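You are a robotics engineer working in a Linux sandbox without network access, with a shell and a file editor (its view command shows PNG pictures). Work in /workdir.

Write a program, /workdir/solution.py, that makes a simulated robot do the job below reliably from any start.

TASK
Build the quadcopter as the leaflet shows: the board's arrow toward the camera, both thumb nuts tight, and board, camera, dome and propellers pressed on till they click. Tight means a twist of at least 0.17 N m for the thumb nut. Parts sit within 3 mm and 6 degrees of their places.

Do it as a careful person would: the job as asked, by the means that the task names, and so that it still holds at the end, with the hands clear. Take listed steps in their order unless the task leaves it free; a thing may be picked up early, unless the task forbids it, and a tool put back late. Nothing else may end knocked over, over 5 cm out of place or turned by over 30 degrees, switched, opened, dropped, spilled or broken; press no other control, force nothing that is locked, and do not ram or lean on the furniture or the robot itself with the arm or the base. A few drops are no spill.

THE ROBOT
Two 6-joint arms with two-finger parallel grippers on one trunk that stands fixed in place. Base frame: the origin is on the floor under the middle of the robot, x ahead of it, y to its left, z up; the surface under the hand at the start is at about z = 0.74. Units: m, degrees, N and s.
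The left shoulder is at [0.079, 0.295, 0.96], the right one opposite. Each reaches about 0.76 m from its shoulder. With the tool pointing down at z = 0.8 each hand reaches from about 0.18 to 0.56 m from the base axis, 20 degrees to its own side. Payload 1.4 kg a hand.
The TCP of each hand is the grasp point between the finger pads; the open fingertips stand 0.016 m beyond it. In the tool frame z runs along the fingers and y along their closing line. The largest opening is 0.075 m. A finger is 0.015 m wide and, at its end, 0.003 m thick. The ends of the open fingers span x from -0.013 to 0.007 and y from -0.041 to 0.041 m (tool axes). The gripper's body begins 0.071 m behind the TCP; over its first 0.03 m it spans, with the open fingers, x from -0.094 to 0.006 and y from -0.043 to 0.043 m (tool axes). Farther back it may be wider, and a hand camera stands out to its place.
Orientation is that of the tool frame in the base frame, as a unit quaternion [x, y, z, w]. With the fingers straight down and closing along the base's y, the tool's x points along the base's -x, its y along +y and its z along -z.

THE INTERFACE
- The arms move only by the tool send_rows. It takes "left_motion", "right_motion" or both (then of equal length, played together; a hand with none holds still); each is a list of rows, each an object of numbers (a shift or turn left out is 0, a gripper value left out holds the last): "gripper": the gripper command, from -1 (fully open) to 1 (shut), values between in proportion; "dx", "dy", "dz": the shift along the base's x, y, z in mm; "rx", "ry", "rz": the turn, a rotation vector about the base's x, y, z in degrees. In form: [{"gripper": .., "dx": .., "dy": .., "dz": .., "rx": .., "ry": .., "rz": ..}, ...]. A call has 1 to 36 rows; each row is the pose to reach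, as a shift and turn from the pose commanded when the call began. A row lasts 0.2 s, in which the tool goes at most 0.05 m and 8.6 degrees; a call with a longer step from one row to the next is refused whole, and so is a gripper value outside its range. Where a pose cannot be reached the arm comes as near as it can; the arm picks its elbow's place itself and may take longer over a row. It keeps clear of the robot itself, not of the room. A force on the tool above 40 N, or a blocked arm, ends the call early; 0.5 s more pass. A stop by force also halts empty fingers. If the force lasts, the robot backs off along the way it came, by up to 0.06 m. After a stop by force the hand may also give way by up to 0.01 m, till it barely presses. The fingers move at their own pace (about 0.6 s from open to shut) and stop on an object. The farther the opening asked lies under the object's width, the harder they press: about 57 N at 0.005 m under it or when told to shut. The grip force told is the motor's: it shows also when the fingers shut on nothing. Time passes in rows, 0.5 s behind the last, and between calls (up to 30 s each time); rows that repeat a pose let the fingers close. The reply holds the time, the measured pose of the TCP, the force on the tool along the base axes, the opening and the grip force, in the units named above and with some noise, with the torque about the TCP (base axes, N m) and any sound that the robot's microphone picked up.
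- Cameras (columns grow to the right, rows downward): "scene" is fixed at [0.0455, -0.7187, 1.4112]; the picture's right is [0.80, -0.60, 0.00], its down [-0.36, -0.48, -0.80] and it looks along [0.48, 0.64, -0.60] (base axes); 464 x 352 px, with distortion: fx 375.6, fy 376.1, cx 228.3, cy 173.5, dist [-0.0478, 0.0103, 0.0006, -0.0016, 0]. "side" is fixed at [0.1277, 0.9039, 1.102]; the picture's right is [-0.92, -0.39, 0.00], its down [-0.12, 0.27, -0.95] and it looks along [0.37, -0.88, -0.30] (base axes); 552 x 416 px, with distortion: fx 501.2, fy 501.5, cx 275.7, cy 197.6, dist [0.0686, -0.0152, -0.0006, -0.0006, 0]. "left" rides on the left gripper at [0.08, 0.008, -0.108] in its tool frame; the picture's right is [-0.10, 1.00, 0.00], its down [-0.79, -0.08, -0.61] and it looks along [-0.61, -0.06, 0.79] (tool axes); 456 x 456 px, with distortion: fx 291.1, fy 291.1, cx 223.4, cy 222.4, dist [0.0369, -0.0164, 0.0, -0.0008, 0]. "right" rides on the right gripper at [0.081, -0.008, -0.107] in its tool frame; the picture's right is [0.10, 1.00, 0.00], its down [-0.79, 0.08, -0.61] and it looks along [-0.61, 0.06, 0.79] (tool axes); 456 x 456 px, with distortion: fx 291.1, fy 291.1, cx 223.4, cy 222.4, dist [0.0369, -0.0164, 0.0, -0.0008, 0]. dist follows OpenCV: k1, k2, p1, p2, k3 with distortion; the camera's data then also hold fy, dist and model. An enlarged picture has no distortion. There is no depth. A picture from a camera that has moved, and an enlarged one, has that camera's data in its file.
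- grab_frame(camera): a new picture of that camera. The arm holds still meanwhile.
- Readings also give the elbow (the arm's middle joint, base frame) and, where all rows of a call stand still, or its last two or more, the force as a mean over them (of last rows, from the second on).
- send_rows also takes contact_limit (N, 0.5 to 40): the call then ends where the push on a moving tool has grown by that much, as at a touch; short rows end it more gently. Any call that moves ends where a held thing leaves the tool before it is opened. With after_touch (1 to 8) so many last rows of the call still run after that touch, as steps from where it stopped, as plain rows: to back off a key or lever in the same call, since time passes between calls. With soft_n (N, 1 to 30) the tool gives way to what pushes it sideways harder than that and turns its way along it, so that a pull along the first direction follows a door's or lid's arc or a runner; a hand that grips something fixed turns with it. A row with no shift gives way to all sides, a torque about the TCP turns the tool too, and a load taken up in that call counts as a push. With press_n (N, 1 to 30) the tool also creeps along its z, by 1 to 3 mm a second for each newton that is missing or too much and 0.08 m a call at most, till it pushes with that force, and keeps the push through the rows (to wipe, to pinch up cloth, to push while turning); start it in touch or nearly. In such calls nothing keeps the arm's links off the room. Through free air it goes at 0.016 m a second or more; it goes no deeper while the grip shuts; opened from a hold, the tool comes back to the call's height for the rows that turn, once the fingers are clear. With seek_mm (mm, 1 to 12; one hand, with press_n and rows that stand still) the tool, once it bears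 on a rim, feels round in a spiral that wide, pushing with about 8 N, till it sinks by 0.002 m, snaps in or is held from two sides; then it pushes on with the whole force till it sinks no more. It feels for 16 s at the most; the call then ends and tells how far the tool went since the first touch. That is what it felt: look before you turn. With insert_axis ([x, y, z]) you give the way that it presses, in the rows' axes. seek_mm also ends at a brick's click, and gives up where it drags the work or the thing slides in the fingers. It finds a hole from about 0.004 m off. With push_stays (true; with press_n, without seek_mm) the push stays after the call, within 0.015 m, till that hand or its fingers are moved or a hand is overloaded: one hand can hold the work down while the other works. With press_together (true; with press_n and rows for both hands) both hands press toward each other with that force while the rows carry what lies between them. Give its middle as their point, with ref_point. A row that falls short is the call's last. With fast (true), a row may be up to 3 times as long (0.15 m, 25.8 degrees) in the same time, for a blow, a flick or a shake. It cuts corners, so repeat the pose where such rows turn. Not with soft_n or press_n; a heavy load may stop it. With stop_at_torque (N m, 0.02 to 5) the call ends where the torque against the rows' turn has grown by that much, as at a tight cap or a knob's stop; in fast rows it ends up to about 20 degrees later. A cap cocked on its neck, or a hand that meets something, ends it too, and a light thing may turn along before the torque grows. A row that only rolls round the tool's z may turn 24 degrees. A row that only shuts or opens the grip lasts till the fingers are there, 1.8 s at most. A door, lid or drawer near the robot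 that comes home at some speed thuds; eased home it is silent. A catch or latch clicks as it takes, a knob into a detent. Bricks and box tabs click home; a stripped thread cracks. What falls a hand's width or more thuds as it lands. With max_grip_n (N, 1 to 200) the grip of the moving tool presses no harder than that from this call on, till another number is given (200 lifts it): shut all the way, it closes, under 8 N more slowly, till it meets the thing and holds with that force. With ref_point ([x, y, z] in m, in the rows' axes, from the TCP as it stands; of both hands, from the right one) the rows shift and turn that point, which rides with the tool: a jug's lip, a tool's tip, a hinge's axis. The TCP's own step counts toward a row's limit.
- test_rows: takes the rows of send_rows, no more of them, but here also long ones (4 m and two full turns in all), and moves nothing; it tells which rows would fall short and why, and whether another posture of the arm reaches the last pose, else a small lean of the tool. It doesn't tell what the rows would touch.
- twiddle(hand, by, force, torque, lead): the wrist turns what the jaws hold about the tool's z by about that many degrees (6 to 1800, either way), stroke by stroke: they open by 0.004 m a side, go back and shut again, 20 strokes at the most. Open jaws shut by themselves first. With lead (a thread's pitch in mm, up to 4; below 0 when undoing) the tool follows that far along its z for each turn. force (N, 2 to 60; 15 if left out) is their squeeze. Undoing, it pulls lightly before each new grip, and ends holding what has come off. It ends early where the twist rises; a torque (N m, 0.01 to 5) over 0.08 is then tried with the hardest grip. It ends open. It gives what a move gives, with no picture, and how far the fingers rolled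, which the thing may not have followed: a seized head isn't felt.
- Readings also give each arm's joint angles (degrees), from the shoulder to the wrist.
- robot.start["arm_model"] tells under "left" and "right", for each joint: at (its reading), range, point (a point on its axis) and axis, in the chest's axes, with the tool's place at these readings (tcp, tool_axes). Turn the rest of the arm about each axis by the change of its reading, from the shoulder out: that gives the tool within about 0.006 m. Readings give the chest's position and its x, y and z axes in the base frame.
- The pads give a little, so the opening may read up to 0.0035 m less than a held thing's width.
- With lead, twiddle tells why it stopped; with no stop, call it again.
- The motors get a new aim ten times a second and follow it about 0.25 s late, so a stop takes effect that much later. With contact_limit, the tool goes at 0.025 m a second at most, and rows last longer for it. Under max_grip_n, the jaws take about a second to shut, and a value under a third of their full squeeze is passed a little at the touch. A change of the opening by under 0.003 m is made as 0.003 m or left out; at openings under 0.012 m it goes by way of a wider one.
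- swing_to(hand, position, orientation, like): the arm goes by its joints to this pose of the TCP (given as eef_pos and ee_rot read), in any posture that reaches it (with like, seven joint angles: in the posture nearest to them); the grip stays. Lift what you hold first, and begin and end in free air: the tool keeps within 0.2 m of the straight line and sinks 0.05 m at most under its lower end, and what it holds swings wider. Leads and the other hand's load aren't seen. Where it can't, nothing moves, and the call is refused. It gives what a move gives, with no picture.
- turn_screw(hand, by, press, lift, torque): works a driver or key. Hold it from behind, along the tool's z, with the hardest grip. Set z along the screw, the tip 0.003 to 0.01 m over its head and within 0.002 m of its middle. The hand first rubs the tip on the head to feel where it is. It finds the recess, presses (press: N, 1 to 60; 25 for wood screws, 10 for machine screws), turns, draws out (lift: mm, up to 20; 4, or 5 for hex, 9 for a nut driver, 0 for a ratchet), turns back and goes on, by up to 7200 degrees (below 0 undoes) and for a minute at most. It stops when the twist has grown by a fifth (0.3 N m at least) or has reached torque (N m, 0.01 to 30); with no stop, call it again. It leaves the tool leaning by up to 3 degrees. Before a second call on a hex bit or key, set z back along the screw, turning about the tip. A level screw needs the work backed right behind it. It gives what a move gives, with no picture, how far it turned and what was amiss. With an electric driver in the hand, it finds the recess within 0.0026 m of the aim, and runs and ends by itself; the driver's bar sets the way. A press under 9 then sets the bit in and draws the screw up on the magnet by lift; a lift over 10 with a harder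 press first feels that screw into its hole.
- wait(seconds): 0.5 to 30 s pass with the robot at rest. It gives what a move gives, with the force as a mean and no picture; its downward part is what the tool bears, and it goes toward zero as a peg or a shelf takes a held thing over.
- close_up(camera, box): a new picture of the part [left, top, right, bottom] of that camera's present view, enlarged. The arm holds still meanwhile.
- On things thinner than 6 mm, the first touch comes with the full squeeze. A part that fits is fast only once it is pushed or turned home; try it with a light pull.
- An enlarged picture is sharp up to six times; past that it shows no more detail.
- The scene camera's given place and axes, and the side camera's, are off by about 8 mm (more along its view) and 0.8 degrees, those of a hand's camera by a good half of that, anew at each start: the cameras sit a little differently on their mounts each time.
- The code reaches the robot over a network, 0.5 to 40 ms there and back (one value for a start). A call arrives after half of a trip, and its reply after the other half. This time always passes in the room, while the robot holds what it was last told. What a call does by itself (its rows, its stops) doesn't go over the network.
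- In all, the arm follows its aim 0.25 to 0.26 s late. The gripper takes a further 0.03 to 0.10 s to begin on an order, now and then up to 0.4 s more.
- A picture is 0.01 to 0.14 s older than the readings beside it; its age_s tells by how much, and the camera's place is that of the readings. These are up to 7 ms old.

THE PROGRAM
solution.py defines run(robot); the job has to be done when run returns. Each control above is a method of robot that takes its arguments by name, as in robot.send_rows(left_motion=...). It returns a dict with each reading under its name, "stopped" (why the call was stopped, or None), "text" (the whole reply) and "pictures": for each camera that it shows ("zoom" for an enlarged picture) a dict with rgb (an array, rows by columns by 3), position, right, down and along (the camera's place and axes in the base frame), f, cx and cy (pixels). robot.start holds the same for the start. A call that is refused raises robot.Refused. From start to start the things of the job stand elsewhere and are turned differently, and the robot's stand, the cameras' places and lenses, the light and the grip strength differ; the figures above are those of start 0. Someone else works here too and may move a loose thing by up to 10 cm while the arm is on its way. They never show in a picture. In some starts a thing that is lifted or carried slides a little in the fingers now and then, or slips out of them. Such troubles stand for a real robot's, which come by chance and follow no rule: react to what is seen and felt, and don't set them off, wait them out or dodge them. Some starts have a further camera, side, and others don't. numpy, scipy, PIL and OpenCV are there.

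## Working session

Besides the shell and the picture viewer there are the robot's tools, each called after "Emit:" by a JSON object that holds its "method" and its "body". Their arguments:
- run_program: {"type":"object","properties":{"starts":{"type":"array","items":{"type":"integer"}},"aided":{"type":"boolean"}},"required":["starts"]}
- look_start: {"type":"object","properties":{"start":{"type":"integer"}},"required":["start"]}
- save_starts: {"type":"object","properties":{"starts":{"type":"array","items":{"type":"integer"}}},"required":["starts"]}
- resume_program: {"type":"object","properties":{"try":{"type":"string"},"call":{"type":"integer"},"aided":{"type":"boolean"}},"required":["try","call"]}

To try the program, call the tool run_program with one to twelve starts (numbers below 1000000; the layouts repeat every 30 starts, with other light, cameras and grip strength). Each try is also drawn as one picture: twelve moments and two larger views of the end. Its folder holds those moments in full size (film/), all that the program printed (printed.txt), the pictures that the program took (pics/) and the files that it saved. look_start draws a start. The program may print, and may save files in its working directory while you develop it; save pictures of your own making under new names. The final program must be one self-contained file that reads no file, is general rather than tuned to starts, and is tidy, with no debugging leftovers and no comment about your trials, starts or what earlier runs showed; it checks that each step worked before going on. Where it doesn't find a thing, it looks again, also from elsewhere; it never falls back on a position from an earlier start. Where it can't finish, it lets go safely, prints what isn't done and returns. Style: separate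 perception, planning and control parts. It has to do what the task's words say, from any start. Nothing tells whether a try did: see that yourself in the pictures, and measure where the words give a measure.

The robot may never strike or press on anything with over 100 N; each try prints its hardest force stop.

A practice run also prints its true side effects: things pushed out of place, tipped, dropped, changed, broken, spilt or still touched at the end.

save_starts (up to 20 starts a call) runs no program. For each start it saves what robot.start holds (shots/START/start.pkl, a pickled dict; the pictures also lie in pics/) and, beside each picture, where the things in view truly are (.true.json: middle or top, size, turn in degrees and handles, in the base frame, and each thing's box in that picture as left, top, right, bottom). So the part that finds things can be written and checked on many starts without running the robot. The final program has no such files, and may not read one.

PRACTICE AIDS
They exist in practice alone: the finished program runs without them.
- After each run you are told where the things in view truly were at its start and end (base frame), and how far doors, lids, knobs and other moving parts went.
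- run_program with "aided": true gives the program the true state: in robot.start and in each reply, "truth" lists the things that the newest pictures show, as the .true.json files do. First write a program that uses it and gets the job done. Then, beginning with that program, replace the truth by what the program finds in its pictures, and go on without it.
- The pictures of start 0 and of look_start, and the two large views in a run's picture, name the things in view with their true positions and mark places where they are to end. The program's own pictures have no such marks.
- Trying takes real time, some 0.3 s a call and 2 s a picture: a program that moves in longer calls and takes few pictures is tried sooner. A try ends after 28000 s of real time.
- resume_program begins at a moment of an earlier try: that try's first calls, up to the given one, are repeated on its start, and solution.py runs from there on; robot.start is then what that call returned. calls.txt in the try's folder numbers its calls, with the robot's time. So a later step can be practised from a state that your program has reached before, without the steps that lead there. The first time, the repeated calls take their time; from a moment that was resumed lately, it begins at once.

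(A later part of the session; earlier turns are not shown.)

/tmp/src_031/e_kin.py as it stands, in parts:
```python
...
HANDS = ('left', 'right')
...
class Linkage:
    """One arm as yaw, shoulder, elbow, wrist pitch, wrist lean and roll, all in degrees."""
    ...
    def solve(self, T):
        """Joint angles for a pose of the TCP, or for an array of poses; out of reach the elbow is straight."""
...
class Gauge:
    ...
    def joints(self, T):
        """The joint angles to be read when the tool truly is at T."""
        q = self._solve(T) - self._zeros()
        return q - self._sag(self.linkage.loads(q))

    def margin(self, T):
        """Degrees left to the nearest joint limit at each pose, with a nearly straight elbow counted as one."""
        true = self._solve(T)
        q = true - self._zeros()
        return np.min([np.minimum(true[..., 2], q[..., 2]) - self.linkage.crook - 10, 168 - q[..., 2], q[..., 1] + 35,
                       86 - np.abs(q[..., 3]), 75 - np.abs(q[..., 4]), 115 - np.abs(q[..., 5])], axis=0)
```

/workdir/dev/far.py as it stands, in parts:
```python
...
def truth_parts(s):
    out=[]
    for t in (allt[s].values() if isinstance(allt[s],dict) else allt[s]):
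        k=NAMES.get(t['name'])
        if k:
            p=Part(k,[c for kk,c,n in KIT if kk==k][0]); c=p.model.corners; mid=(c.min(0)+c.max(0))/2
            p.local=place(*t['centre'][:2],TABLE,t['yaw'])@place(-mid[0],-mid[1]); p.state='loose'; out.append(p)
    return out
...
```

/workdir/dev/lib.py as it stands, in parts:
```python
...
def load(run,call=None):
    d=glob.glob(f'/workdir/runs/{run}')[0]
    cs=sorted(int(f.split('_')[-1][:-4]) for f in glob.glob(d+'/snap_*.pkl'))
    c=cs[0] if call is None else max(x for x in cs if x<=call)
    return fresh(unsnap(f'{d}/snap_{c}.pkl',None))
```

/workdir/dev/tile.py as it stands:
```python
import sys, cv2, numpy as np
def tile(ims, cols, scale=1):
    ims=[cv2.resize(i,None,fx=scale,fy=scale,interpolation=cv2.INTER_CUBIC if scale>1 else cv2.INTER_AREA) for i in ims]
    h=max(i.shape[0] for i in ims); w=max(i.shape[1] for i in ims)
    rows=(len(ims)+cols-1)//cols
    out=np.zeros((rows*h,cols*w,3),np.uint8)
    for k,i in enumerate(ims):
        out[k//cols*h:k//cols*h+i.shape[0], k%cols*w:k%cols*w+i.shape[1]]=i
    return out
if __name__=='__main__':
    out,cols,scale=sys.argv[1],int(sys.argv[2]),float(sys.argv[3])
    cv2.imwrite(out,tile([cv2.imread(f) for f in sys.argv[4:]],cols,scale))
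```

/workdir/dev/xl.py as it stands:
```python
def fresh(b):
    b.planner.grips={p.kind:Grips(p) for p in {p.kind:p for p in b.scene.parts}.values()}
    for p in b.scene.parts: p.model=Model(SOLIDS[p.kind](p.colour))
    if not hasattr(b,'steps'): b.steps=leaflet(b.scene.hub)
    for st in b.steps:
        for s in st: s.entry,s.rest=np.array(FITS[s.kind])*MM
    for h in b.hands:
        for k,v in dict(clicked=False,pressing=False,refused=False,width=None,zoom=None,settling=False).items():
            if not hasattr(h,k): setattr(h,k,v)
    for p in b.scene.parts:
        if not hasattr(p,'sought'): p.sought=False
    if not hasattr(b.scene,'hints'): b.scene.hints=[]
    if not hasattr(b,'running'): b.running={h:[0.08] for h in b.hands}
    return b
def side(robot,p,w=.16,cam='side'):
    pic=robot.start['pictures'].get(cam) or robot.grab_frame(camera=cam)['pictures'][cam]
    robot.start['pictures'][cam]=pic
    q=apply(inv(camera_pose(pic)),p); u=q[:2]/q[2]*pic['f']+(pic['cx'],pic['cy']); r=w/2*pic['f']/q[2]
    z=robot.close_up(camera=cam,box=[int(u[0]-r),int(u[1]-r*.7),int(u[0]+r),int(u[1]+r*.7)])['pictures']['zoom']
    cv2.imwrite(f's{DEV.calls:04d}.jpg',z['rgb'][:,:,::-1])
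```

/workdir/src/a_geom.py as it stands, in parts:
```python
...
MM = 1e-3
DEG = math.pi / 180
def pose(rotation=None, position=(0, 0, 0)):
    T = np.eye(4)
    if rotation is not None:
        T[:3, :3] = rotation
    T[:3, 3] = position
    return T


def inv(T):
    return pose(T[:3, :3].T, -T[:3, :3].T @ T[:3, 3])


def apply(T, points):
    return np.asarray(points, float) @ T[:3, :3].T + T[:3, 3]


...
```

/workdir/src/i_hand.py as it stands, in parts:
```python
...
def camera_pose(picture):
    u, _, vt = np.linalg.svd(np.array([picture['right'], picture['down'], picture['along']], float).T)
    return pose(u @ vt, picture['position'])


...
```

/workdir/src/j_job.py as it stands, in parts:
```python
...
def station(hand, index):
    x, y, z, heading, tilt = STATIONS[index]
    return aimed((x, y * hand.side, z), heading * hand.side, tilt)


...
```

```bash
cd /workdir; cat src/j_job.py
```

```text
# ======================================================================================
# Control: moving over the table, searching, and moving parts about
# ======================================================================================

# Where a hand looks from (x, y to its own side, z, heading to its own side, tilt); the first is where it rests.
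STATIONS = [(0.27, 0.42, 0.97, 15, 0), (0.28, 0.12, 0.97, -15, 0), (0.46, 0.16, 0.94, -15, 8),
            (0.47, 0.4, 0.94, 10, 8), (0.33, 0.2, 0.93, -95, 0), (0.56, 0.28, 0.93, 0, 22), (0.55, 0.1, 0.93, -20, 25),
            (0.4, 0.3, 0.95, 0, 0)]
# The height over the table above which nothing of the kit stands.
CARRY = 0.085


class Setback(Exception):
    """A step went wrong; it may be tried again."""


def station(hand, index):
    x, y, z, heading, tilt = STATIONS[index]
    return aimed((x, y * hand.side, z), heading * hand.side, tilt)


class Handler:
    """Brings the hands to places, looks for parts, picks them up and sets them down."""

    def __init__(self, robot):
        self.hands = [Hand(robot, name) for name in HANDS]
        self.scene, self.planner = Scene(self.hands), None

    def other(self, hand):
        return self.hands[1] if hand is self.hands[0] else self.hands[0]

    @staticmethod
    def lowest(hand, T):
        """The height over the table of the lowest point of the fingers or of what they hold, with the tool at T."""
        load = [] if hand.held is None else [apply(hand.held.local, hand.held.model.corners)]
        return apply(T, np.vstack([FINGERTIP, *load]))[:, 2].min() - TABLE

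    def above(self, hand, T, height=CARRY):
        return raised(T, max(0.0, height - self.lowest(hand, T)))

    @staticmethod
    def go(hand, goal, **options):
        if not hand.line(goal, **options):
            raise Setback(f'the {hand.name} hand was stopped')

    def go_exactly(self, hand, goal):
        """Goes slowly to a pose, and makes up for what the hand then falls short of it or overshoots."""
        aim = goal
        for attempt in range(3):
            self.go(hand, aim, step=0.012, free=attempt == 0)
            miss = goal[:3, 3] - hand.T[:3, 3]
            log('take error', twist_of(inv(goal) @ hand.T) / U)
            if length(miss) < 2.3 * MM:
                return
            aim = pose(None, 0.7 * miss) @ aim
        if length(miss) > 5 * MM:
            raise Setback(f'something is in the way of the {hand.name} hand')

    def rise(self, hand):
        if self.lowest(hand, hand.T) < CARRY - 0.01:
            self.go(hand, self.above(hand, hand.T), free=False)

    def travel(self, hand, goal, opening=None):
        """Rises, if need be, and goes over everything to a pose."""
        self.rise(hand)
        hand.get_in_step()
        if not hand.follow([self.above(hand, T) for T in hand.sweep(self.above(hand, goal))], opening=opening):
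            raise Setback(f'the {hand.name} hand was stopped on its way')

    def rest(self, hand):
        if length(hand.T[:2, 3] - station(hand, 0)[:2, 3]) > 0.03:
            self.travel(hand, station(hand, 0), None if hand.held else WIDE)

    def look_from(self, hand, T):
        self.rest(self.other(hand))
        self.travel(hand, T, WIDE)
        self.scene.look(hand)

    def survey(self):
        """Calibrates both cameras and looks over the table."""
        for hand in self.hands:
            self.rest(self.other(hand))
            for index in (2, 7, 3):
                self.travel(hand, station(hand, index), WIDE)
                if self.scene.calibrate(hand):
                    break
            for index in (2, 6, 1, 4, 0, 3, 5):
                self.look_from(hand, station(hand, index))
        for part in self.scene.parts:
            if part.state == 'unseen':
                self.search(part)
        self.planner = Planner(self.scene)

    def viewpoints(self, spot):
        """Hands and their poses that show a spot from various sides."""
        for swing, hand in itertools.product((0, 50, -50), sorted(self.hands, key=lambda h: -h.side * spot[1])):
            heading = math.degrees(math.atan2(*(spot - hand.linkage.foot)[1::-1])) + swing
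            poses = (aimed(spot, heading, tilt) @ place(0.022, 0, -0.175) for tilt in range(0, 50, 10))
            yield from itertools.islice(((hand, T) for T in poses if hand.gauge.margin(T) > 6), 1)

    def search(self, part):
        """Looks for a missing part where it seemed to show, where it was last, and then everywhere."""
        def missing():
            return len(self.scene.those('unseen', part.kind, part.colour))

        before, visited = missing(), []
        views = [] if part.local is None else list(itertools.islice(self.viewpoints(part.middle), 3))
        views += [(hand, station(hand, index)) for hand in self.hands for index in (2, 6, 5, 3, 7, 1, 4, 0)]
        while views and missing() >= before:
            spot = self.scene.hint(part, visited)
            if spot is not None and len(visited) < 6:
                visited.append(spot)
                views[:0] = itertools.islice(self.viewpoints(spot), 2)
            self.look_from(*views.pop(0))
        part.sought = missing() >= before

    def grip(self, move):
        """Comes down on a part, looking again on the way, and shuts the fingers on it."""
        hand, part, planned = move.hand, move.part, move.part.T
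        self.rest(self.other(hand))
        self.travel(hand, planned @ move.tool, move.width + 2 * TAKE_GAP)
        self.scene.look(hand)
        if part.root.state == 'unseen' or not self.scene.inspect(hand, part):
            raise Setback(f'the {part} is not where it was')
        if length(part.T[:3, 3] - planned[:3, 3]) > 0.012 or not self.planner.has_room(move, part.T):
            raise Setback(f'the {part} does not lie as planned')
        top = apply(part.T, part.model.corners)[:, 2].max() - TABLE
        self.go(hand, self.above(hand, part.T @ move.tool, top + 0.008))
        if not self.scene.inspect(hand, part):
            raise Setback(f'the {part} is not where it was')
        self.go_exactly(hand, part.T @ move.tool)
        hand.set_opening(0)
        log('gripped', part, hand.opening / MM, move.width / MM)
        if not -0.005 < hand.opening - move.width < 0.003:
            hand.set_opening(move.width + 2 * TAKE_GAP)
            self.scene.belief.doubt(part.root, 5, 5)
            raise Setback(f'the fingers missed the {part}')

    def take(self, move):
        hand, part = move.hand, move.part
        self.grip(move)
        local = inv(hand.T) @ part.T
        local[1, 3] -= (local @ move.tool)[1, 3]
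        part.state, part.parent, part.local = 'held', hand, local
        hand.held, hand.taken, hand.width = part, local, hand.opening
        self.go(hand, self.above(hand, hand.T))
        self.check_held(hand)

    def check_held(self, hand, target=None):
        """Sees how the part lies in the fingers, and where the target is."""
        if not hand.holding or not self.scene.inspect_held(hand):
            raise Setback(f'the {hand.held} is not held as it should be')
        if target is not None and not self.scene.inspect_target(hand, target):
            raise Setback(f'the {target} is not where it was')

    def let_go(self, hand, parent=None):
        part, T = hand.held, hand.held.T
        hand.set_opening(hand.opening + 2 * LEAVE_GAP + 2 * MM)
        hand.held, part.parent, part.state = None, parent, 'mounted' if parent else 'loose'
        part.local = place(*T[:2, 3], TABLE, yaw_of(T)) if parent is None else inv(parent.T) @ T
        self.scene.belief.forget(part, 2, 3)

    def bring(self, move, goal):
        """Carries the held part over a goal, and checks that there still is room."""
        hand = move.hand
        self.rest(self.other(hand))
        self.travel(hand, goal() @ inv(move.part.local))
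        self.scene.look(hand)
        self.check_held(hand)
        move.tool = inv(move.part.local)
        if self.scene.hub.state == 'unseen' or not self.planner.has_room(move, goal()):
            raise Setback(f'there is no room for the {move.part}')

    def set_down(self, move):
        hand, part, goal = move.hand, move.part, move.goal
        self.bring(move, lambda: goal)
        self.go(hand, raised(goal, 0.01) @ inv(part.local))
        self.check_held(hand)
        self.go(hand, raised(goal, -0.001) @ inv(part.local), step=0.005, free=False)
        self.let_go(hand)
        self.rise(hand)
        self.scene.look(hand)


# ======================================================================================
# Control: building
# ======================================================================================

# The twist beyond that of the running nut at which it counts as tight (N m); the margin is for the reading's noise.
TIGHT = 0.25
MOST_SETBACKS = 30


def on_nut(nut, heading):
    """The tool pose for turning a nut on its stud."""
    return aimed(nut.T[:3, 3] + (0, 0, 21.5 * MM), heading) @ place(2 * MM)


class Builder(Handler):
    """Fills the leaflet's seats in their order."""

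    def __init__(self, robot):
        super().__init__(robot)
        self.steps = leaflet(self.scene.hub)
        self.running = {hand: [0.08] for hand in self.hands}
        self.troubles = (Setback, robot.Refused)

    def mount(self, move):
        """Puts the held part into its seat, clicks it home if it is of that kind, and checks it there."""
        hand, part, seat = move.hand, move.part, move.seat
        seat.local = seat.local @ inv(seat.T) @ move.goal
        self.bring(move, lambda: seat.T)
        self.check_held(hand, seat.parent)
        self.lower(hand, seat, seat.entry + 0.02)
        self.scene.look(hand)
        self.check_held(hand, seat.parent)
        hand.clicked = False
        self.insert(hand, seat)
        try:
            if part.kind in CLICKING:
                self.press_home(hand, seat)
        finally:
            self.let_go(hand, seat.parent)
            seat.part, seat.done = part, hand.clicked if part.kind in CLICKING else part.kind != 'nut'
            part.local = raised(seat.local, 0 if seat.done else seat.rest)
            self.scene.belief.forget(part, 0.7, 1.5)
            self.scene.belief.doubt(self.scene.hub, 1, 1)
        self.go(hand, raised(hand.T, 0.035), free=False)
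        self.verify(hand, seat)

    def lower(self, hand, seat, height, step=0.02, free=True, aside=(0, 0)):
        """Brings the held part to a height over its seat, and a little aside; gives the height that it reached."""
        self.go(hand, pose(None, (*aside, height)) @ seat.T @ inv(hand.held.local), step=step, free=free)
        return hand.held.T[2, 3] - seat.T[2, 3]

    def insert(self, hand, seat):
        """Lets the held part down into its fit with light touches.

        Whenever it meets a rim it tries anew, allowing for how far it has landed off so far, and in a widening spiral.
        """
        part, height, inside, misses = hand.held, seat.entry, seat.rest + 1.6 * MM, []
        for attempt in range(14):
            radius, angle = (0.5 + 0.08 * attempt) * MM * (attempt > 2), 2.4 * attempt
            aside = radius * np.array([math.cos(angle), math.sin(angle)]) - np.sum(misses, axis=0) / (attempt + 0.7)
            height = self.lower(hand, seat, height + 4 * MM, 0.01, attempt == 0, aside)
            self.check_held(hand, seat.parent)
            log('HOVER', part, twist_of(inv(seat.T) @ part.T) / U, aside / MM)
            while height > inside:
                aim = max(height - 10 * MM, seat.rest - 2.5 * MM)
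                height = self.lower(hand, seat, aim, 0.004, False, aside * (height > seat.entry - 2 * MM))
                log('TAP', aim / MM, twist_of(inv(seat.T) @ part.T) / U)
                if height > aim + 3 * MM:
                    break
            self.scene.belief.doubt(self.scene.hub, 0.5, 0.5)
            self.check_held(hand, seat.parent)
            *miss, height = part.T[:3, 3] - seat.T[:3, 3]
            log('SEEN', part, twist_of(inv(seat.T) @ part.T) / U)
            if height <= inside:
                return
            misses.append(np.clip(miss - aside, -4 * MM, 4 * MM))
            self.lower(hand, seat, height + 12 * MM, free=False)
        hand.refused = True
        raise Setback(f'the {part} does not go in')

    def press_home(self, hand, seat):
        """Pushes ever harder until it clicks. The camera's socket overhangs, so there the hub is held down."""
        holder = self.other(hand) if seat.kind == 'camera' else None
        if holder:
            self.hold_down(holder)
        for force in (15, 23, 30):
            if not hand.clicked:
                hand.press(force)
                log('PRESS', force, hand.clicked, hand.reply[hand.name + '_mean force'], twist_of(inv(seat.T) @ hand.held.T) / U if hand.held else '')
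        hand.ease()
        if holder:
            holder.ease()
            self.go(holder, raised(holder.T @ place(z=-0.09), 0.02), free=False)

    def push_home(self, seat):
        """Pushes on a part that lies in its seat without having clicked, this time with the shut fingertips."""
        part, move = seat.part, self.planner.pushing(seat.part)
        if move is None:
            raise Setback(f'the {part} cannot be pushed')
        hand = move.hand
        self.rest(self.other(hand))
        self.travel(hand, part.T @ move.tool, 0)
        for height in (0.02, 0.003):
            self.scene.look(hand)
            if part.root.state == 'unseen' or not self.scene.inspect(hand, part.root):
                raise Setback(f'the {part} is not where it was')
            self.go(hand, raised(part.T @ move.tool, height), step=0.012)
        hand.clicked = False
        self.press_home(hand, seat)
        self.go(hand, raised(hand.T, 0.035), free=False)
        hand.set_opening(WIDE)
        self.scene.look(hand)
        off = self.scene.misfit(hand, part, seat.local)
        if not hand.clicked and (off is None or off[2] > seat.rest / 2):
            self.unseat(seat, off)
        seat.done, part.local = True, seat.local

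    def unseat(self, seat, off):
        """Gives up a part that lies off its seat by a twist, or is not seen there, so that it is fetched anew."""
        part = seat.part
        part.local = seat.T if off is None else seat.T @ twist(off)
        part.state, part.parent, seat.part, seat.done = 'unseen' if off is None else 'loose', None, None, False
        self.scene.belief.forget(part, 3, 3)
        raise Setback(f'the {part} is not home in its seat')

    def hold_down(self, hand):
        """Presses the shut fingertips on the hub, across from the camera's socket."""
        hub, local = self.scene.hub, holding_down(hand)
        self.travel(hand, raised(hub.T @ local @ place(z=-0.09), 0.02), 0)
        self.scene.look(hand)
        self.go(hand, raised(hub.T @ local @ place(z=-0.015), 0.015))
        self.scene.look(hand)
        self.go(hand, raised(hub.T @ local, 0.003), step=0.01)
        hand.press(4)
        log('HOLD', twist_of(inv(hub.T @ local) @ hand.T) / U)

    def verify(self, hand, seat):
        """Looks whether a part is in its seat; if it is not, it counts as loose or as missing again."""
        part, hub, views = seat.part, self.scene.hub, self.viewpoints(seat.T[:3, 3])
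        self.scene.look(hand)
        off = self.scene.misfit(hand, part, seat.local)
        for hand, T in itertools.islice(views, 2):
            if off is None or not seat.is_filled(off):
                self.scene.belief.doubt(hub, 3, 3)
                self.look_from(hand, T)
                off = self.scene.misfit(hand, part, seat.local)
        if hub.state != 'unseen' and (off is None or not (seat.is_filled(off) or seat.kind in CLICKING and seat.done)):
            self.unseat(seat, off)

    def tighten(self, seat):
        """Runs a nut down its stud, stroke by stroke, while the other hand holds the frame by a far motor."""
        nut, hub = seat.part, self.scene.hub
        hand = self.hands[0] if seat.T[1, 3] > hub.T[1, 3] else self.hands[1]
        hold = self.planner.steadying(self.other(hand), nut.T[:3, 3])
        if hold is None:
            raise Setback('the frame cannot be held')
        log('HOLDER', hold.cost, hold.part.T[:2, 3], 180 - tilt_of(hold.tool), yaw_of(hold.part.T @ hold.tool @ pose(DOWN)))
        self.grip(hold)
        headings = [heading for heading in range(180, -181, -5) if hand.gauge.margin(on_nut(nut, heading)) > 4]
        self.travel(hand, on_nut(nut, headings[0]), NUT_OPENING)
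        self.scene.belief.doubt(hub, 1.5, 1)
        self.scene.look(hand)
        self.go(hand, raised(on_nut(nut, headings[0]), 0.025))
        for _ in range(18):
            self.scene.belief.doubt(hub, 1, 0.7)
            self.scene.look(hand)
            off = self.scene.misfit(hand, nut, seat.local)
            if off is None or not seat.is_filled(off):
                break
            nut.local = raised(seat.local, max(off[2], 0))
            if self.stroke(hand, nut, headings[0], headings[-1], off[2]):
                seat.done = bool(off[2] < 2 * MM)
                break
        self.go(hand, raised(hand.T, 0.035), free=False)
        hold.hand.set_opening(hold.width + 2 * TAKE_GAP)
        self.rise(hold.hand)
        self.scene.belief.doubt(hub, 3, 2)
        self.verify(hand, seat)
        if not seat.done:
            raise Setback('the nut is not tight')

    def stroke(self, hand, nut, first, last, height):
        """Turns a nut that is at a height over its seat from one heading toward another; true once it is tight."""
        def swing(start, end, free):
            headings = np.linspace(start, end, math.ceil(abs(end - start) / 8) + 1)[1:]
            if not hand.follow([on_nut(nut, heading) for heading in headings], free=free):
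                raise Setback('the hand was stopped on the nut')

        if length(hand.T[:3, 3] - on_nut(nut, first)[:3, 3]) > 2 * MM:
            self.go(hand, on_nut(nut, first), step=0.012)
        hand.set_opening(0)
        heading, running, excess = first, np.median(self.running[hand]), [0, 0, 0]
        while heading > last and np.mean(excess[-3:]) < TIGHT:
            step = 110 if height > 2.5 * MM else 8 if max(excess[-2:]) > 0.1 or heading == first else 24
            swing(heading, max(heading - step, last), False)
            heading = max(heading - step, last)
            if hand.opening < 0.02:
                raise Setback('the nut slipped out of the fingers')
            excess.append(hand.torque - running)
            if height > 1.5 * MM:
                self.running[hand].append(hand.torque)
            log('TURN', heading, running, excess[-1], hand.opening / MM, twist_of(inv(on_nut(nut, heading)) @ hand.T) / U)
        hand.set_opening(NUT_OPENING)
        if np.mean(excess[-3:]) >= TIGHT:
            return True
        swing(heading, first, True)
        return False

    def left_to_do(self):
        return [[seat for seat in step if not seat.done] for step in self.steps if not all(s.done for s in step)]

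    def advance(self):
        """Does the next thing that the job needs."""
        scene, planner, seats = self.scene, self.planner, self.left_to_do()[0]
        carrier = next((hand for hand in self.hands if hand.held), None)
        wanted = [part for part in scene.those('unseen') if not part.sought or part is scene.hub
                  or any(str(seat) == str(part) and not scene.those('loose', seat.kind, seat.colour) for seat in seats)]
        placed = next((seat for seat in seats if seat.part), None)
        if wanted and not carrier:
            self.search(wanted[0])
            if wanted[0].sought:
                raise Setback(f'the {wanted[0]} is not to be found')
        elif placed and not carrier:
            self.tighten(placed) if placed.kind == 'nut' else self.push_home(placed)
        else:
            move = planner.onward(carrier, seats) if carrier else planner.next_move(seats)
            if move is None:
                raise Setback(f'no way is found to go on with the {seats[0]}')
            log('MOVE', move.part, move.hand.name, move.cost, 'tilt', 180 - tilt_of(move.tool), move.part.T[:2, 3] * 100, move.goal[:2, 3] * 100, yaw_of(move.goal), 'seat' if move.seat else 'aside')
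            if not carrier:
                self.take(move)
            self.mount(move) if move.seat else self.set_down(move)

    def recover(self):
        """Frees both hands from what they press on or hold still, and notes whether a part was lost."""
        for hand in self.hands:
            hand.ease()
            if hand.held and not hand.holding:
                part, hand.held = hand.held, None
                part.local, part.parent, part.state = place(*part.T[:2, 3], TABLE), None, 'unseen'
            elif hand.gripping and not hand.held:
                hand.set_opening(hand.opening + 2 * LEAVE_GAP)
        for hand in self.hands:
            if self.lowest(hand, hand.T) < CARRY - 0.01:
                hand.line(self.above(hand, hand.T), free=False)
        self.scene.belief.doubt(self.scene.hub, 3, 3)

    def put_away(self, hand):
        """Lays down what a hand still holds, on a free place or else gently on what is below it."""
        try:
            move = self.planner.aside(hand.held)
            if move:
                self.set_down(move)
        except Setback:
            self.recover()
        if hand.held:
            hand.line(raised(hand.T, -self.lowest(hand, hand.T) - 0.003), free=False, contact_limit=8)
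            self.let_go(hand)

    def build(self):
        """Goes on, and recovers from setbacks, until the job is done or there have been too many of them."""
        setbacks, shaken = 0, False
        while self.left_to_do() and setbacks < MOST_SETBACKS:
            try:
                if shaken:
                    shaken = False
                    self.recover()
                self.advance() if self.planner else self.survey()
            except self.troubles as trouble:
                print(f'Setback: {trouble}.')
                log('SETBACK', trouble)
                setbacks, shaken = setbacks + 1, True
            checkpoint(self, shaken)

    def finish(self):
        """Lets go of everything, takes the hands clear, and tells what is not done."""
        with contextlib.suppress(*self.troubles):
            self.recover()
        for hand in self.hands:
            with contextlib.suppress(*self.troubles):
                if hand.held:
                    self.put_away(hand)
                self.rest(hand)
        for seat in sum(self.left_to_do(), []):
            print(f'Not done: the {seat}.')
```

```bash
cd /workdir; export OMP_NUM_THREADS=1 OPENBLAS_NUM_THREADS=1; cat dev/far.py; ls runs; cat > /tmp/a.py <<'E'
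exec(open('/workdir/dev/lib.py').read())
for run in ('035_start62','035_start67','035_start86'):
    b=load(run)
    for h in b.hands:
        print(run,h.name,[round(float(h.gauge.margin(station(h,i))),1) for i in range(8)], h.gauge.error[6:11]/DEG, h.gauge.error[:3]/MM, h.linkage.crook)
        print([h.gauge.joints(station(h,i)).round(0) for i in (5,6)])
E
python3 /tmp/a.py
```

```text
exec(open('/workdir/dev/lib.py').read())
allt=pickle.load(open('/workdir/dev/allt.pkl','rb'))
NAMES={'quadcopter hub':'hub','motor arm':'arm','rotor guard':'guard','top plate':'plate','flight battery':'battery','kit propeller':'prop','control board':'board'}
def truth_parts(s):
    out=[]
    for t in (allt[s].values() if isinstance(allt[s],dict) else allt[s]):
        k=NAMES.get(t['name'])
        if k:
            p=Part(k,[c for kk,c,n in KIT if kk==k][0]); c=p.model.corners; mid=(c.min(0)+c.max(0))/2
            p.local=place(*t['centre'][:2],TABLE,t['yaw'])@place(-mid[0],-mid[1]); p.state='loose'; out.append(p)
    return out
if __name__=='__main__':
    b=load('031_start34',52); P=b.planner
    for h in b.hands: h.gauge.error=Gauge.USUAL.copy()
    for s in range(30):
        row=[]
        for p in truth_parts(s):
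            g=P.grips[p.kind]
            m=max(np.minimum(h.gauge.margin(p.T@g.tools),h.gauge.margin(raised(p.T@g.tools,.07))).max() for h in b.hands)
            h=min(b.hands,key=lambda h:length(h.linkage.foot[:2]-p.T[:2,3])); d=p.T[:2,3]-h.linkage.foot[:2]
            near=np.linalg.norm(apply(p.T,p.model.corners)[:,:2]-h.linkage.foot[:2],axis=1).min()
            if m<15: row.append(f"{p.kind} m={m:.0f} r={length(d):.3f} near={near:.3f} rel={wrap(yaw_of(p.T)-math.degrees(math.atan2(d[1],d[0]))):.0f}")
        if row: print(s,' | '.join(row))
003_start0
004_start0
005_start0
006_start0
007_start0
008_start5
009_start5
009_start6
009_start7
010_start0
010_start1
010_start10
010_start11
010_start2
010_start3
010_start4
010_start5
010_start6
010_start7
010_start8
010_start9
011_start0
012_start13
012_start15
012_start2
012_start22
012_start26
012_start6
012_start7
012_start9
013_start0
014_start0
015_start0
016_start0
017_start0
018_start0
019_start0
020_start0
021_start0
022_start0
023_start0
024_start0
025_start0
026_start0
027_start0
028_start0
029_start0
030_start0
031_start31
031_start33
031_start34
031_start35
031_start38
031_start40
031_start41
031_start42
032_start31
032_start33
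033_start31
034_start41
035_start62
035_start64
035_start66
035_start67
035_start68
035_start75
035_start80
035_start83
035_start84
035_start86
035_start62 left [12.2, 11.2, 12.9, 12.4, 20.8, 26.2, 21.5, 10.5] [-0.58  0.29 -0.28 -3.84  2.69] [-8.25 -7.16 -0.02] 13.775926168414472
[array([-1., 46., 53., 60.,  4., -4.]), array([-21.,  50.,  45.,  60.,   4.,  -4.])]
035_start62 right [12.4, 11.1, 13.6, 14.3, 21.0, 27.9, 24.0, 11.4] [-0.06 -0.08 -0.64 -1.07  0.33] [-0.93 -4.7   1.24] 13.740271528554771
[array([ 2., 43., 57., 58.,  2.,  2.]), array([22., 49., 47., 59.,  2.,  2.])]
035_start67 left [12.6, 10.9, 11.9, 12.7, 21.0, 25.7, 16.7, 10.5] [ 0.15  0.45 -0.59 -0.08  2.26] [-11.54   4.06   2.07] 13.775177849765925
[array([-4., 46., 51., 60., -1., -5.]), array([-23.,  53.,  40.,  62.,  -1.,  -4.])]
035_start67 right [17.0, 16.4, 21.7, 21.7, 26.2, 36.4, 35.7, 17.8] [ 0.27  0.22  4.87 -0.29 -1.93] [19.32  4.93 -3.35] 13.764613660536881
[array([ 1., 37., 66., 49.,  1.,  4.]), array([22., 42., 59., 49.,  1.,  4.])]
035_start86 left [12.9, 11.6, 13.1, 14.0, 21.1, 27.3, 19.7, 11.4] [-0.12  0.22  0.17  0.2  -1.96] [-6.61  5.73  0.14] 13.748445783808265
[array([-3., 45., 54., 59., -1., -1.]), array([-22.,  51.,  43.,  60.,  -1.,  -0.])]
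035_start86 right [13.8, 12.8, 15.2, 15.1, 22.6, 29.0, 23.9, 12.7] [ 0.18  0.31  1.32 -1.22 -1.1 ] [-2.6   3.11 -0.75] 13.772190825647513
[array([ 3., 44., 56., 57.,  2.,  3.]), array([22., 49., 47., 57.,  1.,  3.])]
```

```bash
cd /workdir; cat dev/lg.sh; grep -n -E "calibrate|SETBACK|LOST| Q right|confirm" runs/035_start83/log.txt | cut -c1-260 | sed -n 1,90p
```

```text
#!/bin/bash
# lg.sh RUN [extra egrep -v pattern]
grep -vE " follow | try | Q |${2:-zzzz}" /workdir/runs/$1*/log.txt | sed -E 's/(left|right) joints allow[^]]*\]//; s/stopped=None//; s/  +/ /g' | cut -c1-${W:-190}
2:2 3s Q right True True False -27.472 2.608 103.790 73.234 0.028 -12.472 -27.696 2.223 104.222 72.978 -0.090 -12.635 1.000 -1.000 1.000 -1.000 -1.000 1.000 0.000 0.000 0.000 0.000 0.000 0.000 0.150 0.340 0.150 0.150 0.200 0.220
5:6 6s calibrate left 0.90 [ 2.19 -1.96  0.37 -0.01  0.22  0.17] [195. 184. 153.]
9:9 8s confirm grey hub 0.78 660.80 (0.99 0.73) 3.83
11:10 8s confirm red arm 0.85 538.20 (0.92 1.00) 1.09
17:11 8s confirm yellow guard 0.86 719.80 (0.95 1.00) 1.15
20:12 8s confirm blue prop 0.74 207.20 (0.98 1.00) 2.18
24:13 8s confirm orange prop 0.80 221.60 (0.99 1.00) 0.37
28:14 8s confirm green board 0.78 307.00 (0.93 1.00) 0.68
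30:15 8s confirm purple nut 0.84 162.60 (0.99 1.00) 0.34
33:16 8s confirm white dome 0.74 112.00 (0.95 1.00) 0.97
39:19 16s confirm teal battery 0.89 211.00 (0.94 1.00) 5.53
48:20 16s confirm yellow guard 0.75 388.20 (0.86 0.57) 1.82
50:21 16s confirm yellow guard 0.79 897.20 (0.96 1.00) 1.79
63:24 23s confirm red arm 0.84 481.80 (0.92 1.00) 3.35
66:25 23s confirm white arm 0.52 420.00 (0.95 0.94) 1.02
69:26 23s confirm red camera 0.87 192.80 (0.97 1.00) 1.82
71:27 23s confirm purple nut 0.83 134.80 (0.99 1.00) 0.79
88:32 36s confirm white arm 0.85 434.00 (0.95 1.00) 1.47
121:38 56s Q right True True False 19.105 37.612 61.991 71.820 0.568 4.065 18.771 36.275 64.194 71.098 0.511 3.756 1.000 1.000 -1.000 -1.000 1.000 1.000 0.034 0.058 -0.060 0.038 0.018 0.024 0.172 0.302 0.110 0.124 0.188 0.236
122:40 56s calibrate right 0.92 [-0.27 -0.15  3.2   0.08 -0.13  0.29] [203. 186. 150.]
124:41 58s Q right True True False 19.105 37.612 61.991 71.820 0.568 4.065 18.819 37.223 62.836 71.597 0.384 3.815 1.000 1.000 -1.000 1.000 0.662 1.000 0.084 0.118 -0.120 0.098 0.026 0.071 0.206 0.342 0.150 0.084 0.194 0.267
134:43 58s confirm black plate 0.74 594.40 (0.96 1.00) 0.12
139:44 61s Q right True True False 21.784 65.018 17.682 76.348 -1.367 -0.831 22.047 64.060 21.075 76.308 -1.574 -0.839 1.000 1.000 -1.000 1.000 -1.000 -1.000 0.127 0.176 -0.180 0.132 0.054 0.108 0.234 0.380 0.190 0.107 0.206 0.292
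144:45 61s LOST red arm
147:45 61s LOST teal battery
150:45 61s LOST yellow guard
```

```bash
cd /workdir; sed -n 119,175p runs/035_start83/log.txt | cut -c1-230; ls runs/035_start83 | head -50; python3 - <<'E'
import pickle
for s in (2,6,7,23,22):
    d=pickle.load(open(f'/workdir/shots/{s}/start.pkl','rb')); print(s,d['chest position'],d['chest axes'],d['arm_model']['right']['point'][0])
E
```

```text
37 54s Q left True True False 29.318 2.181 104.231 69.941 1.577 17.551 29.469 2.281 104.035 70.052 1.711 17.697 1.000 -1.000 1.000 1.000 1.000 1.000 -0.048 -0.010 0.125 -0.130 -0.084 -0.004 0.145 0.275 0.063 0.334 0.177 0.240
38 56s rows right 10 {} stopped=None  right joints allow a turn about the tool's z of=[110.0, -120.0] F [-6.9, -2.4, -2.7] M [0.03, -0.02, 0.11] w 0.07
38 56s Q right True True False 19.105 37.612 61.991 71.820 0.568 4.065 18.771 36.275 64.194 71.098 0.511 3.756 1.000 1.000 -1.000 -1.000 1.000 1.000 0.034 0.058 -0.060 0.038 0.018 0.024 0.172 0.302 0.110 0.124 0.188 0.236
40 56s calibrate right 0.92 [-0.27 -0.15  3.2   0.08 -0.13  0.29] [203. 186. 150.]
41 58s rows right 2 {} stopped=None  right joints allow a turn about the tool's z of=[110.0, -120.0] F [-2.3, -1.1, -0.3] M [0.0, -0.01, 0.03] w 0.07
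41 58s Q right True True False 19.105 37.612 61.991 71.820 0.568 4.065 18.819 37.223 62.836 71.597 0.384 3.815 1.000 1.000 -1.000 1.000 0.662 1.000 0.084 0.118 -0.120 0.098 0.026 0.071 0.206 0.342 0.150 0.084 0.194 0.267
42 58s follow right grey hub 1.00 79.08 0.79 323.80 5.54 [ -3.45  -9.74 -11.96  -5.09  -0.45   2.93]
42 58s follow right purple nut 0.94 13.14 0.86 31.00 1.60 [ 0.4   1.33  2.09 -0.29  0.73 -3.58]
42 58s follow right white dome 1.00 5.16 0.66 22.40 0.18 [-0.07  0.07 -0.3  -0.36  0.21 -2.57]
42 58s follow right red arm 1.00 5.54 0.74 125.00 2.82 [-1.04 -0.61 -0.85  0.03 -0.33  0.66]
42 58s follow right teal battery 1.00 3.43 0.89 41.00 1.18 [ 0.78  0.91 -1.48  0.32  0.1   0.28]
42 58s follow right yellow guard 1.00 5.18 0.73 190.40 4.21 [-2.21  0.05  0.74  0.11 -0.17  0.23]
42 58s follow right yellow guard 0.56 2.01 0.69 94.60 0.80 [-0.44  0.23 -0.08  0.04  0.19 -0.02]
42 58s follow right yellow guard 1.00 1.99 0.76 207.80 1.59 [ 0.09  0.83 -0.66  0.37 -0.08 -0.09]
42 58s try right black plate [ 53.75 -29.44  73.96] -0.22 0.80 0.82 212.20 0.92 1.00
43 58s confirm black plate 0.74 594.40 (0.96 1.00) 0.12
43 58s try right white arm [72.75 -6.16 74.  ] -93.73 0.36 0.35 67.40 0.81 0.88
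43 58s try right white arm [72.78 -4.68 73.99] -94.03 0.32 0.39 60.60 0.84 0.86
43 58s try right orange prop [82.12 -3.34 74.  ] 17.49 0.46 0.57 20.40 0.28 1.00
44 61s rows right 5 {} stopped=None  right joints allow a turn about the tool's z of=[120.0, -120.0] F [-1.1, -0.1, 0.1] M [-0.04, 0.06, -0.03] w 0.07
44 61s Q right True True False 21.784 65.018 17.682 76.348 -1.367 -0.831 22.047 64.060 21.075 76.308 -1.574 -0.839 1.000 1.000 -1.000 1.000 -1.000 -1.000 0.127 0.176 -0.180 0.132 0.054 0.108 0.234 0.380 0.190 0.107 0.206 0.292
45 61s follow right grey hub 0.26 12.76 0.09 213.20 0.72 [-0.09 -0.15 -0.15 -0.05  0.13 -0.49]
45 61s moved? 0.09 [-14.68  21.17   1.73   0.18   0.18  -9.14]
45 61s follow right red arm 0.89 9.24 0.06 145.40 2.41 [ 3.19  2.53 -1.38  0.09 -0.19  0.05]
45 61s moved? 0.20 [-20.08  13.35   2.73   0.04   0.22 -15.99]
45 61s LOST red arm
45 61s follow right teal battery 1.00 7.63 0.16 55.40 6.18 [-4.1   0.46 -5.86  0.07  0.31  0.07]
45 61s moved? 0.23 [-10.45  -8.24  -1.16  -0.     0.09  -3.12]
45 61s LOST teal battery
45 61s follow right yellow guard 0.93 7.28 0.04 222.60 9.09 [-6.95  4.97  1.31  0.32  0.28 -0.05]
45 61s moved? 0.10 [ -5.71 -19.4   -1.45  -0.01   0.05 -11.07]
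45 61s LOST yellow guard
45 61s follow right yellow guard 1.00 6.52 0.09 224.80 2.49 [ 2.05  3.47 -2.1   0.25 -0.13  0.3 ]
45 61s moved? 0.11 [ 32.97 -15.28   5.55  -0.13  -0.24  -6.8 ]
45 61s try right white arm [79.83  2.06 74.01] -169.80 0.29 0.41 42.00 0.72 1.00
45 61s try right white arm [47.89  2.63 73.77] -19.81 0.43 0.46 90.80 0.43 0.27
45 61s try right white arm [60.01 25.13 74.07] -29.75 0.29 0.33 15.20 0.18 0.23
45 61s try right white arm [57.76 19.54 74.15] 16.43 0.40 0.25 46.60 0.55 0.36
45 61s try right white arm [ 77.77 -27.13  74.03] 60.26 0.31 0.35 33.80 0.82 0.28
45 61s try right orange prop [61.05 25.92 74.01] 69.91 0.48 0.37 22.20 0.85 0.95
45 61s try right orange prop [69.35 32.59 73.78] 63.63 0.50 0.45 13.20 0.64 0.69
46 69s rows right 9 {} stopped=stopped in row 9 (right hand): the arm was blocked; the commanded pose is now the measured one  right joints allow a turn about the tool's z of=[100.0, -140.0] stops so far=1 stopped in row 9 (right 
calls.txt
film
film.png
log.txt
o0009_confirm.jpg
o0010_confirm.jpg
o0011_confirm.jpg
o0012_confirm.jpg
o0013_confirm.jpg
o0014_confirm.jpg
o0015_confirm.jpg
o0016_confirm.jpg
o0016_look.jpg
o0019_confirm.jpg
o0020_confirm.jpg
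o0021_confirm.jpg
o0021_look.jpg
o0024_confirm.jpg
o0025_confirm.jpg
o0026_confirm.jpg
o0027_confirm.jpg
o0027_look.jpg
o0029_look.jpg
o0032_confirm.jpg
o0032_look.jpg
o0034_look.jpg
o0036_look.jpg
o0043_confirm.jpg
o0043_look.jpg
o0045_look.jpg
pics
printed.txt
solution.py
2 [-0.0001, 0.0001, 0.96] [[1.0, -0.0004, 0.0], [0.0004, 1.0, 0.0], [0.0, 0.0, 1.0]] [0.06, -0.3, -0.0409]
6 [-0.0002, 0.0, 0.9601] [[1.0, -0.0004, 0.0], [0.0004, 1.0, 0.0], [0.0, 0.0, 1.0]] [0.06, -0.3, -0.0409]
7 [-0.0, -0.0001, 0.9599] [[1.0, -0.0004, 0.0], [0.0004, 1.0, 0.0], [0.0, 0.0, 1.0]] [0.06, -0.3, -0.0409]
23 [0.0001, -0.0001, 0.9601] [[1.0, -0.0004, 0.0], [0.0004, 1.0, 0.0], [0.0, 0.0, 1.0]] [0.06, -0.3, -0.0409]
22 [0.0001, -0.0001, 0.9599] [[1.0, -0.0004, 0.0], [0.0004, 1.0, 0.0], [0.0, 0.0, 1.0]] [0.06, -0.3, -0.0409]
```

```bash
cd /workdir; sed -n 159p runs/035_start83/log.txt | cut -c1-900; tail -5 runs/035_start83/calls.txt; cat runs/035_start83/printed.txt | tail; python3 dev/tile.py v/a.png 2 1 runs/035_start83/o0043_look.jpg runs/035_start83/o0045_look.jpg
```

```text
45 61s try right orange prop [69.35 32.59 73.78] 63.63 0.50 0.45 13.20 0.64 0.69
42 58.0 s grab_frame
43 58.8 s close_up
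44 61.3 s send_rows
45 61.6 s grab_frame
46 69.2 s send_rows
                           ~~~~~~~~^^
  File "solution.py", line 1756, in survey
    self.look_from(hand, station(hand, index))
    ~~~~~~~~~~~~~~^^^^^^^^^^^^^^^^^^^^^^^^^^^^
  File "solution.py", line 1744, in look_from
    self.travel(hand, T, WIDE)
    ~~~~~~~~~~~^^^^^^^^^^^^^^^
  File "solution.py", line 1736, in travel
    raise Setback(f'the {hand.name} hand was stopped on its way')
<run_path>.Setback: the right hand was stopped on its way
```

View /workdir/v/a.png

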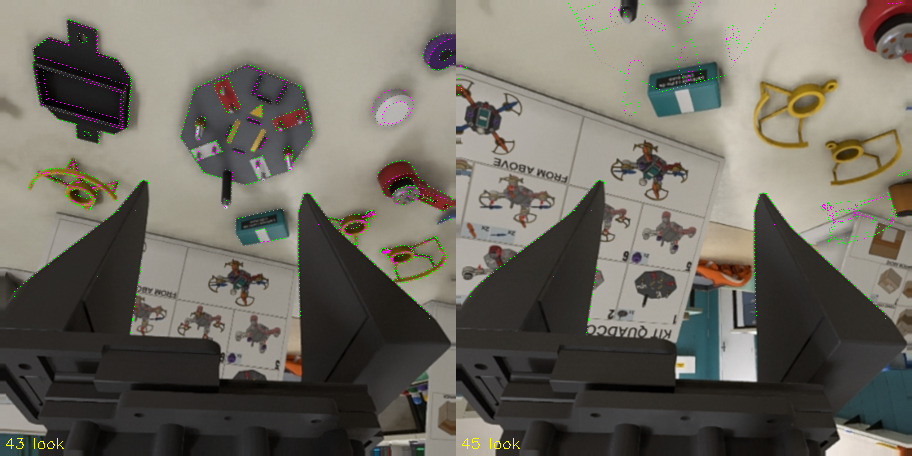

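Emit:
{"method": "save_starts", "body": {"starts": [83]}}

```text
shots/83: start.pkl, pics/000_scene.true.json, pics/000_right.true.json, pics/000_left.true.json, pics/000_side.true.json
```

```bash
cd /workdir; cat > /tmp/a.py <<'E'
exec(open('/workdir/dev/lib.py').read())
for s in list(range(30))+[83]:
    d=pickle.load(open(f'/workdir/shots/{s}/start.pkl','rb'))
    for n in HANDS:
        L=Linkage(d['arm_model'][n],np.array(d['chest position']))
        read=pose(Rotation.from_quat(d[n+'_ee_rot']).as_matrix(), d[n+'_eef_pos'])
        q=L.solve(read); at=np.array(d[n+'_joint angles'])
        if s in(0,83,23) or abs(L.crook-13.76)>.2: print(s,n,L.foot,np.array([L.inset,L.upper,L.fore,L.neck])*1000,round(L.crook,2),L.wrist*1000,q,at)
E
python3 /tmp/a.py; grep -E " Q right" runs/035_start8[046]/log.txt | grep -E "Q right True True False (19|2[0-3])\." | cut -c1-200
```

```text
0 left [0.06 0.3  0.96] [ 19.96 264.02 252.27  73.97] 13.76 [ -43.99   -0.   -166.29] [-14.76  11.7   95.78  72.61  -0.33 -14.87] [14.7 11.6  0.  95.8 72.6 90.3 14.8]
0 right [ 0.06 -0.3   0.96] [ 20.   264.04 252.3   74.  ] 13.75 [ -44.04    0.   -166.25] [40.6  10.06 86.86 83.11 -0.32 40.48] [40.6 10.   0.  86.8 83.2 89.7 40.5]
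23 left [0.06 0.3  0.96] [ 19.94 264.02 252.32  73.99] 13.76 [ -44.01    0.   -166.34] [-34.12  21.07  83.6   74.76   0.44 -33.78] [34.1 21.1  0.  83.6 74.8 89.6 33.9]
23 right [ 0.06 -0.3   0.96] [ 20.04 264.02 252.21  74.02] 13.76 [ -43.99    0.   -166.32] [15.55 12.8  94.76 73.57 -0.2  15.55] [15.5 12.9  0.  94.7 73.6 89.8 15.5]
83 left [0.06 0.3  0.96] [ 19.99 263.98 252.26  73.99] 13.75 [ -44.07   -0.   -166.3 ] [ 27.64   4.98 103.55  71.36  -0.72  27.76] [-27.7   4.9   0.  103.6  71.3  90.8 -27.7]
83 right [ 0.06 -0.3   0.96] [ 19.99 264.   252.19  74.03] 13.77 [ -44.      0.   -166.28] [-41.05  23.4   80.62  75.47   0.77 -40.82] [-41.1  23.4   0.   80.6  75.5  90.7 -40.8]
runs/035_start80/log.txt:46 55s Q right True True False 19.073 37.544 62.112 71.767 0.563 4.033 19.249 37.267 62.474 71.808 0.461 4.124 1.000 1.000 -1.000 -1.000 0.761 1.000 0.012 0.004 -0.004 0.060 -
runs/035_start80/log.txt:49 56s Q right True True False 19.073 37.544 62.112 71.767 0.563 4.033 19.118 37.661 61.938 71.813 0.361 4.114 -0.205 1.000 -0.617 -1.000 1.000 -0.069 -0.015 0.046 -0.058 0.05
runs/035_start80/log.txt:53 60s Q right True True False 22.111 51.098 43.156 59.287 0.644 -1.678 22.469 51.903 41.541 60.039 0.963 -1.347 1.000 1.000 -1.000 -1.000 1.000 -1.000 -0.021 0.028 -0.032 0.0
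runs/035_start84/log.txt:37 45s Q right True True False 19.076 37.611 61.990 71.821 0.564 4.037 19.480 37.603 62.486 71.620 0.703 4.452 1.000 1.000 -1.000 -1.000 1.000 1.000 0.045 0.019 -0.060 0.060 0
runs/035_start84/log.txt:40 46s Q right True True False 19.076 37.611 61.990 71.821 0.564 4.037 19.259 37.936 61.803 71.944 0.560 4.241 -1.000 1.000 -1.000 1.000 -0.374 -1.000 -0.015 0.021 -0.120 0.09
runs/035_start84/log.txt:43 50s Q right True True False 20.930 57.635 32.102 69.059 -0.576 0.567 21.068 59.464 29.461 72.452 -0.523 0.721 1.000 1.000 -1.000 -1.000 -1.000 -1.000 -0.042 -0.028 -0.092 0
runs/035_start86/log.txt:39 57s Q right True True False 19.105 37.613 62.036 71.774 0.568 4.065 19.262 37.428 62.719 71.154 0.406 4.254 1.000 1.000 -1.000 -1.000 1.000 1.000 0.037 0.036 -0.044 0.024 0
runs/035_start86/log.txt:42 58s Q right True True False 19.105 37.613 62.036 71.774 0.568 4.065 19.058 37.713 62.081 71.864 0.419 4.051 -1.000 1.000 -1.000 1.000 0.953 -0.969 0.013 0.063 -0.104 0.084 
runs/035_start86/log.txt:46 63s Q right True True False 22.034 49.718 45.742 57.867 1.432 2.073 21.889 49.614 46.018 57.865 1.558 2.249 1.000 1.000 -1.000 -1.000 1.000 -1.000 0.020 0.048 -0.111 0.071 
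```

```bash
cd /workdir; ls runs/035_start83/pics | tail -8; cat > /tmp/a.py <<'E'
exec(open('/workdir/dev/far.py').read().split("if __name__")[0])
d=pickle.load(open(f'/workdir/shots/83/start.pkl','rb'))
L=Linkage(d['arm_model']['right'],np.array(d['chest position']))
read=pose(Rotation.from_quat(d['right_ee_rot']).as_matrix(), d['right_eef_pos']); mount=inv(read)@camera_pose(d['pictures']['right'])
fs=sorted(glob.glob('/workdir/runs/035_start83/pics/*right.json'))
ps=truth_parts(23)
for f in fs[-2:]:
    j=json.load(open(f)); print(f,j); C=camera_pose(j); print(L.solve(C@inv(mount)))
    for p in ps:
        if p.kind in('battery','hub'):
            q=apply(inv(C),p.middle); print(p,p.middle,q[:2]/q[2]*j['f']+(j['cx'],j['cy']))
E
python3 /tmp/a.py; sed -n 160,170p runs/035_start83/log.txt | cut -c1-900
```

```text
049_zoom.json
049_zoom.png
051_right.json
051_right.png
052_zoom.json
052_zoom.png
055_right.json
055_right.png
/workdir/runs/035_start83/pics/051_right.json {'position': [0.3706, -0.1948, 1.0375], 'right': [-0.3524, 0.9358, -0.0111], 'down': [0.6454, 0.2516, 0.7212], 'along': [0.6777, 0.247, -0.6926], 'f': 291.1, 'cx': 223.4, 'cy': 222.4, 'fy': 291.1, 'dist': [0.0369, -0.0164, 0.0, -0.0008, 0], 'model': 'radial', 'age_s': 0.093}
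[18.87 37.15 62.97 71.45  0.46  3.76]
grey hub [ 0.54 -0.11  0.77] [241.39 165.3 ]
teal battery [ 0.68 -0.03  0.76] [253.94 244.28]
/workdir/runs/035_start83/pics/055_right.json {'position': [0.456, -0.1488, 0.9823], 'right': [-0.4783, 0.8781, -0.0081], 'down': [0.493, 0.2761, 0.8251], 'along': [0.7268, 0.3906, -0.565], 'f': 291.1, 'cx': 223.4, 'cy': 222.4, 'fy': 291.1, 'dist': [0.0369, -0.0164, 0.0, -0.0008, 0], 'model': 'radial', 'age_s': 0.1}
[22.07 66.32 18.92 76.96 -1.47 -0.74]
grey hub [ 0.54 -0.11  0.77] [212.79  36.25]
teal battery [ 0.68 -0.03  0.76] [221.57 180.49]
46 69s rows right 9 {} stopped=stopped in row 9 (right hand): the arm was blocked; the commanded pose is now the measured one  right joints allow a turn about the tool's z of=[100.0, -140.0] stops so far=1 stopped in row 9 (right hand)=the arm was blocked; the commanded pose is now the measured one F [-4.9, -3.4, -2.9] M [0.05, -0.07, 0.04] w 0.07
```

```bash
cd /workdir; ls runs/035_start83/film; python3 dev/tile.py v/a.png 3 1 $(ls runs/035_start83/film/* | tail -5); python3 - <<'E'
from PIL import Image
print(Image.open('/workdir/v/a.png').size)
E
```

```text
00_0s.png
01_6s.png
02_12s.png
03_19s.png
04_26s.png
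05_31s.png
06_42s.png
07_48s.png
08_54s.png
09_59s.png
10_69s.png
11_69s.png
(1920, 800)
```

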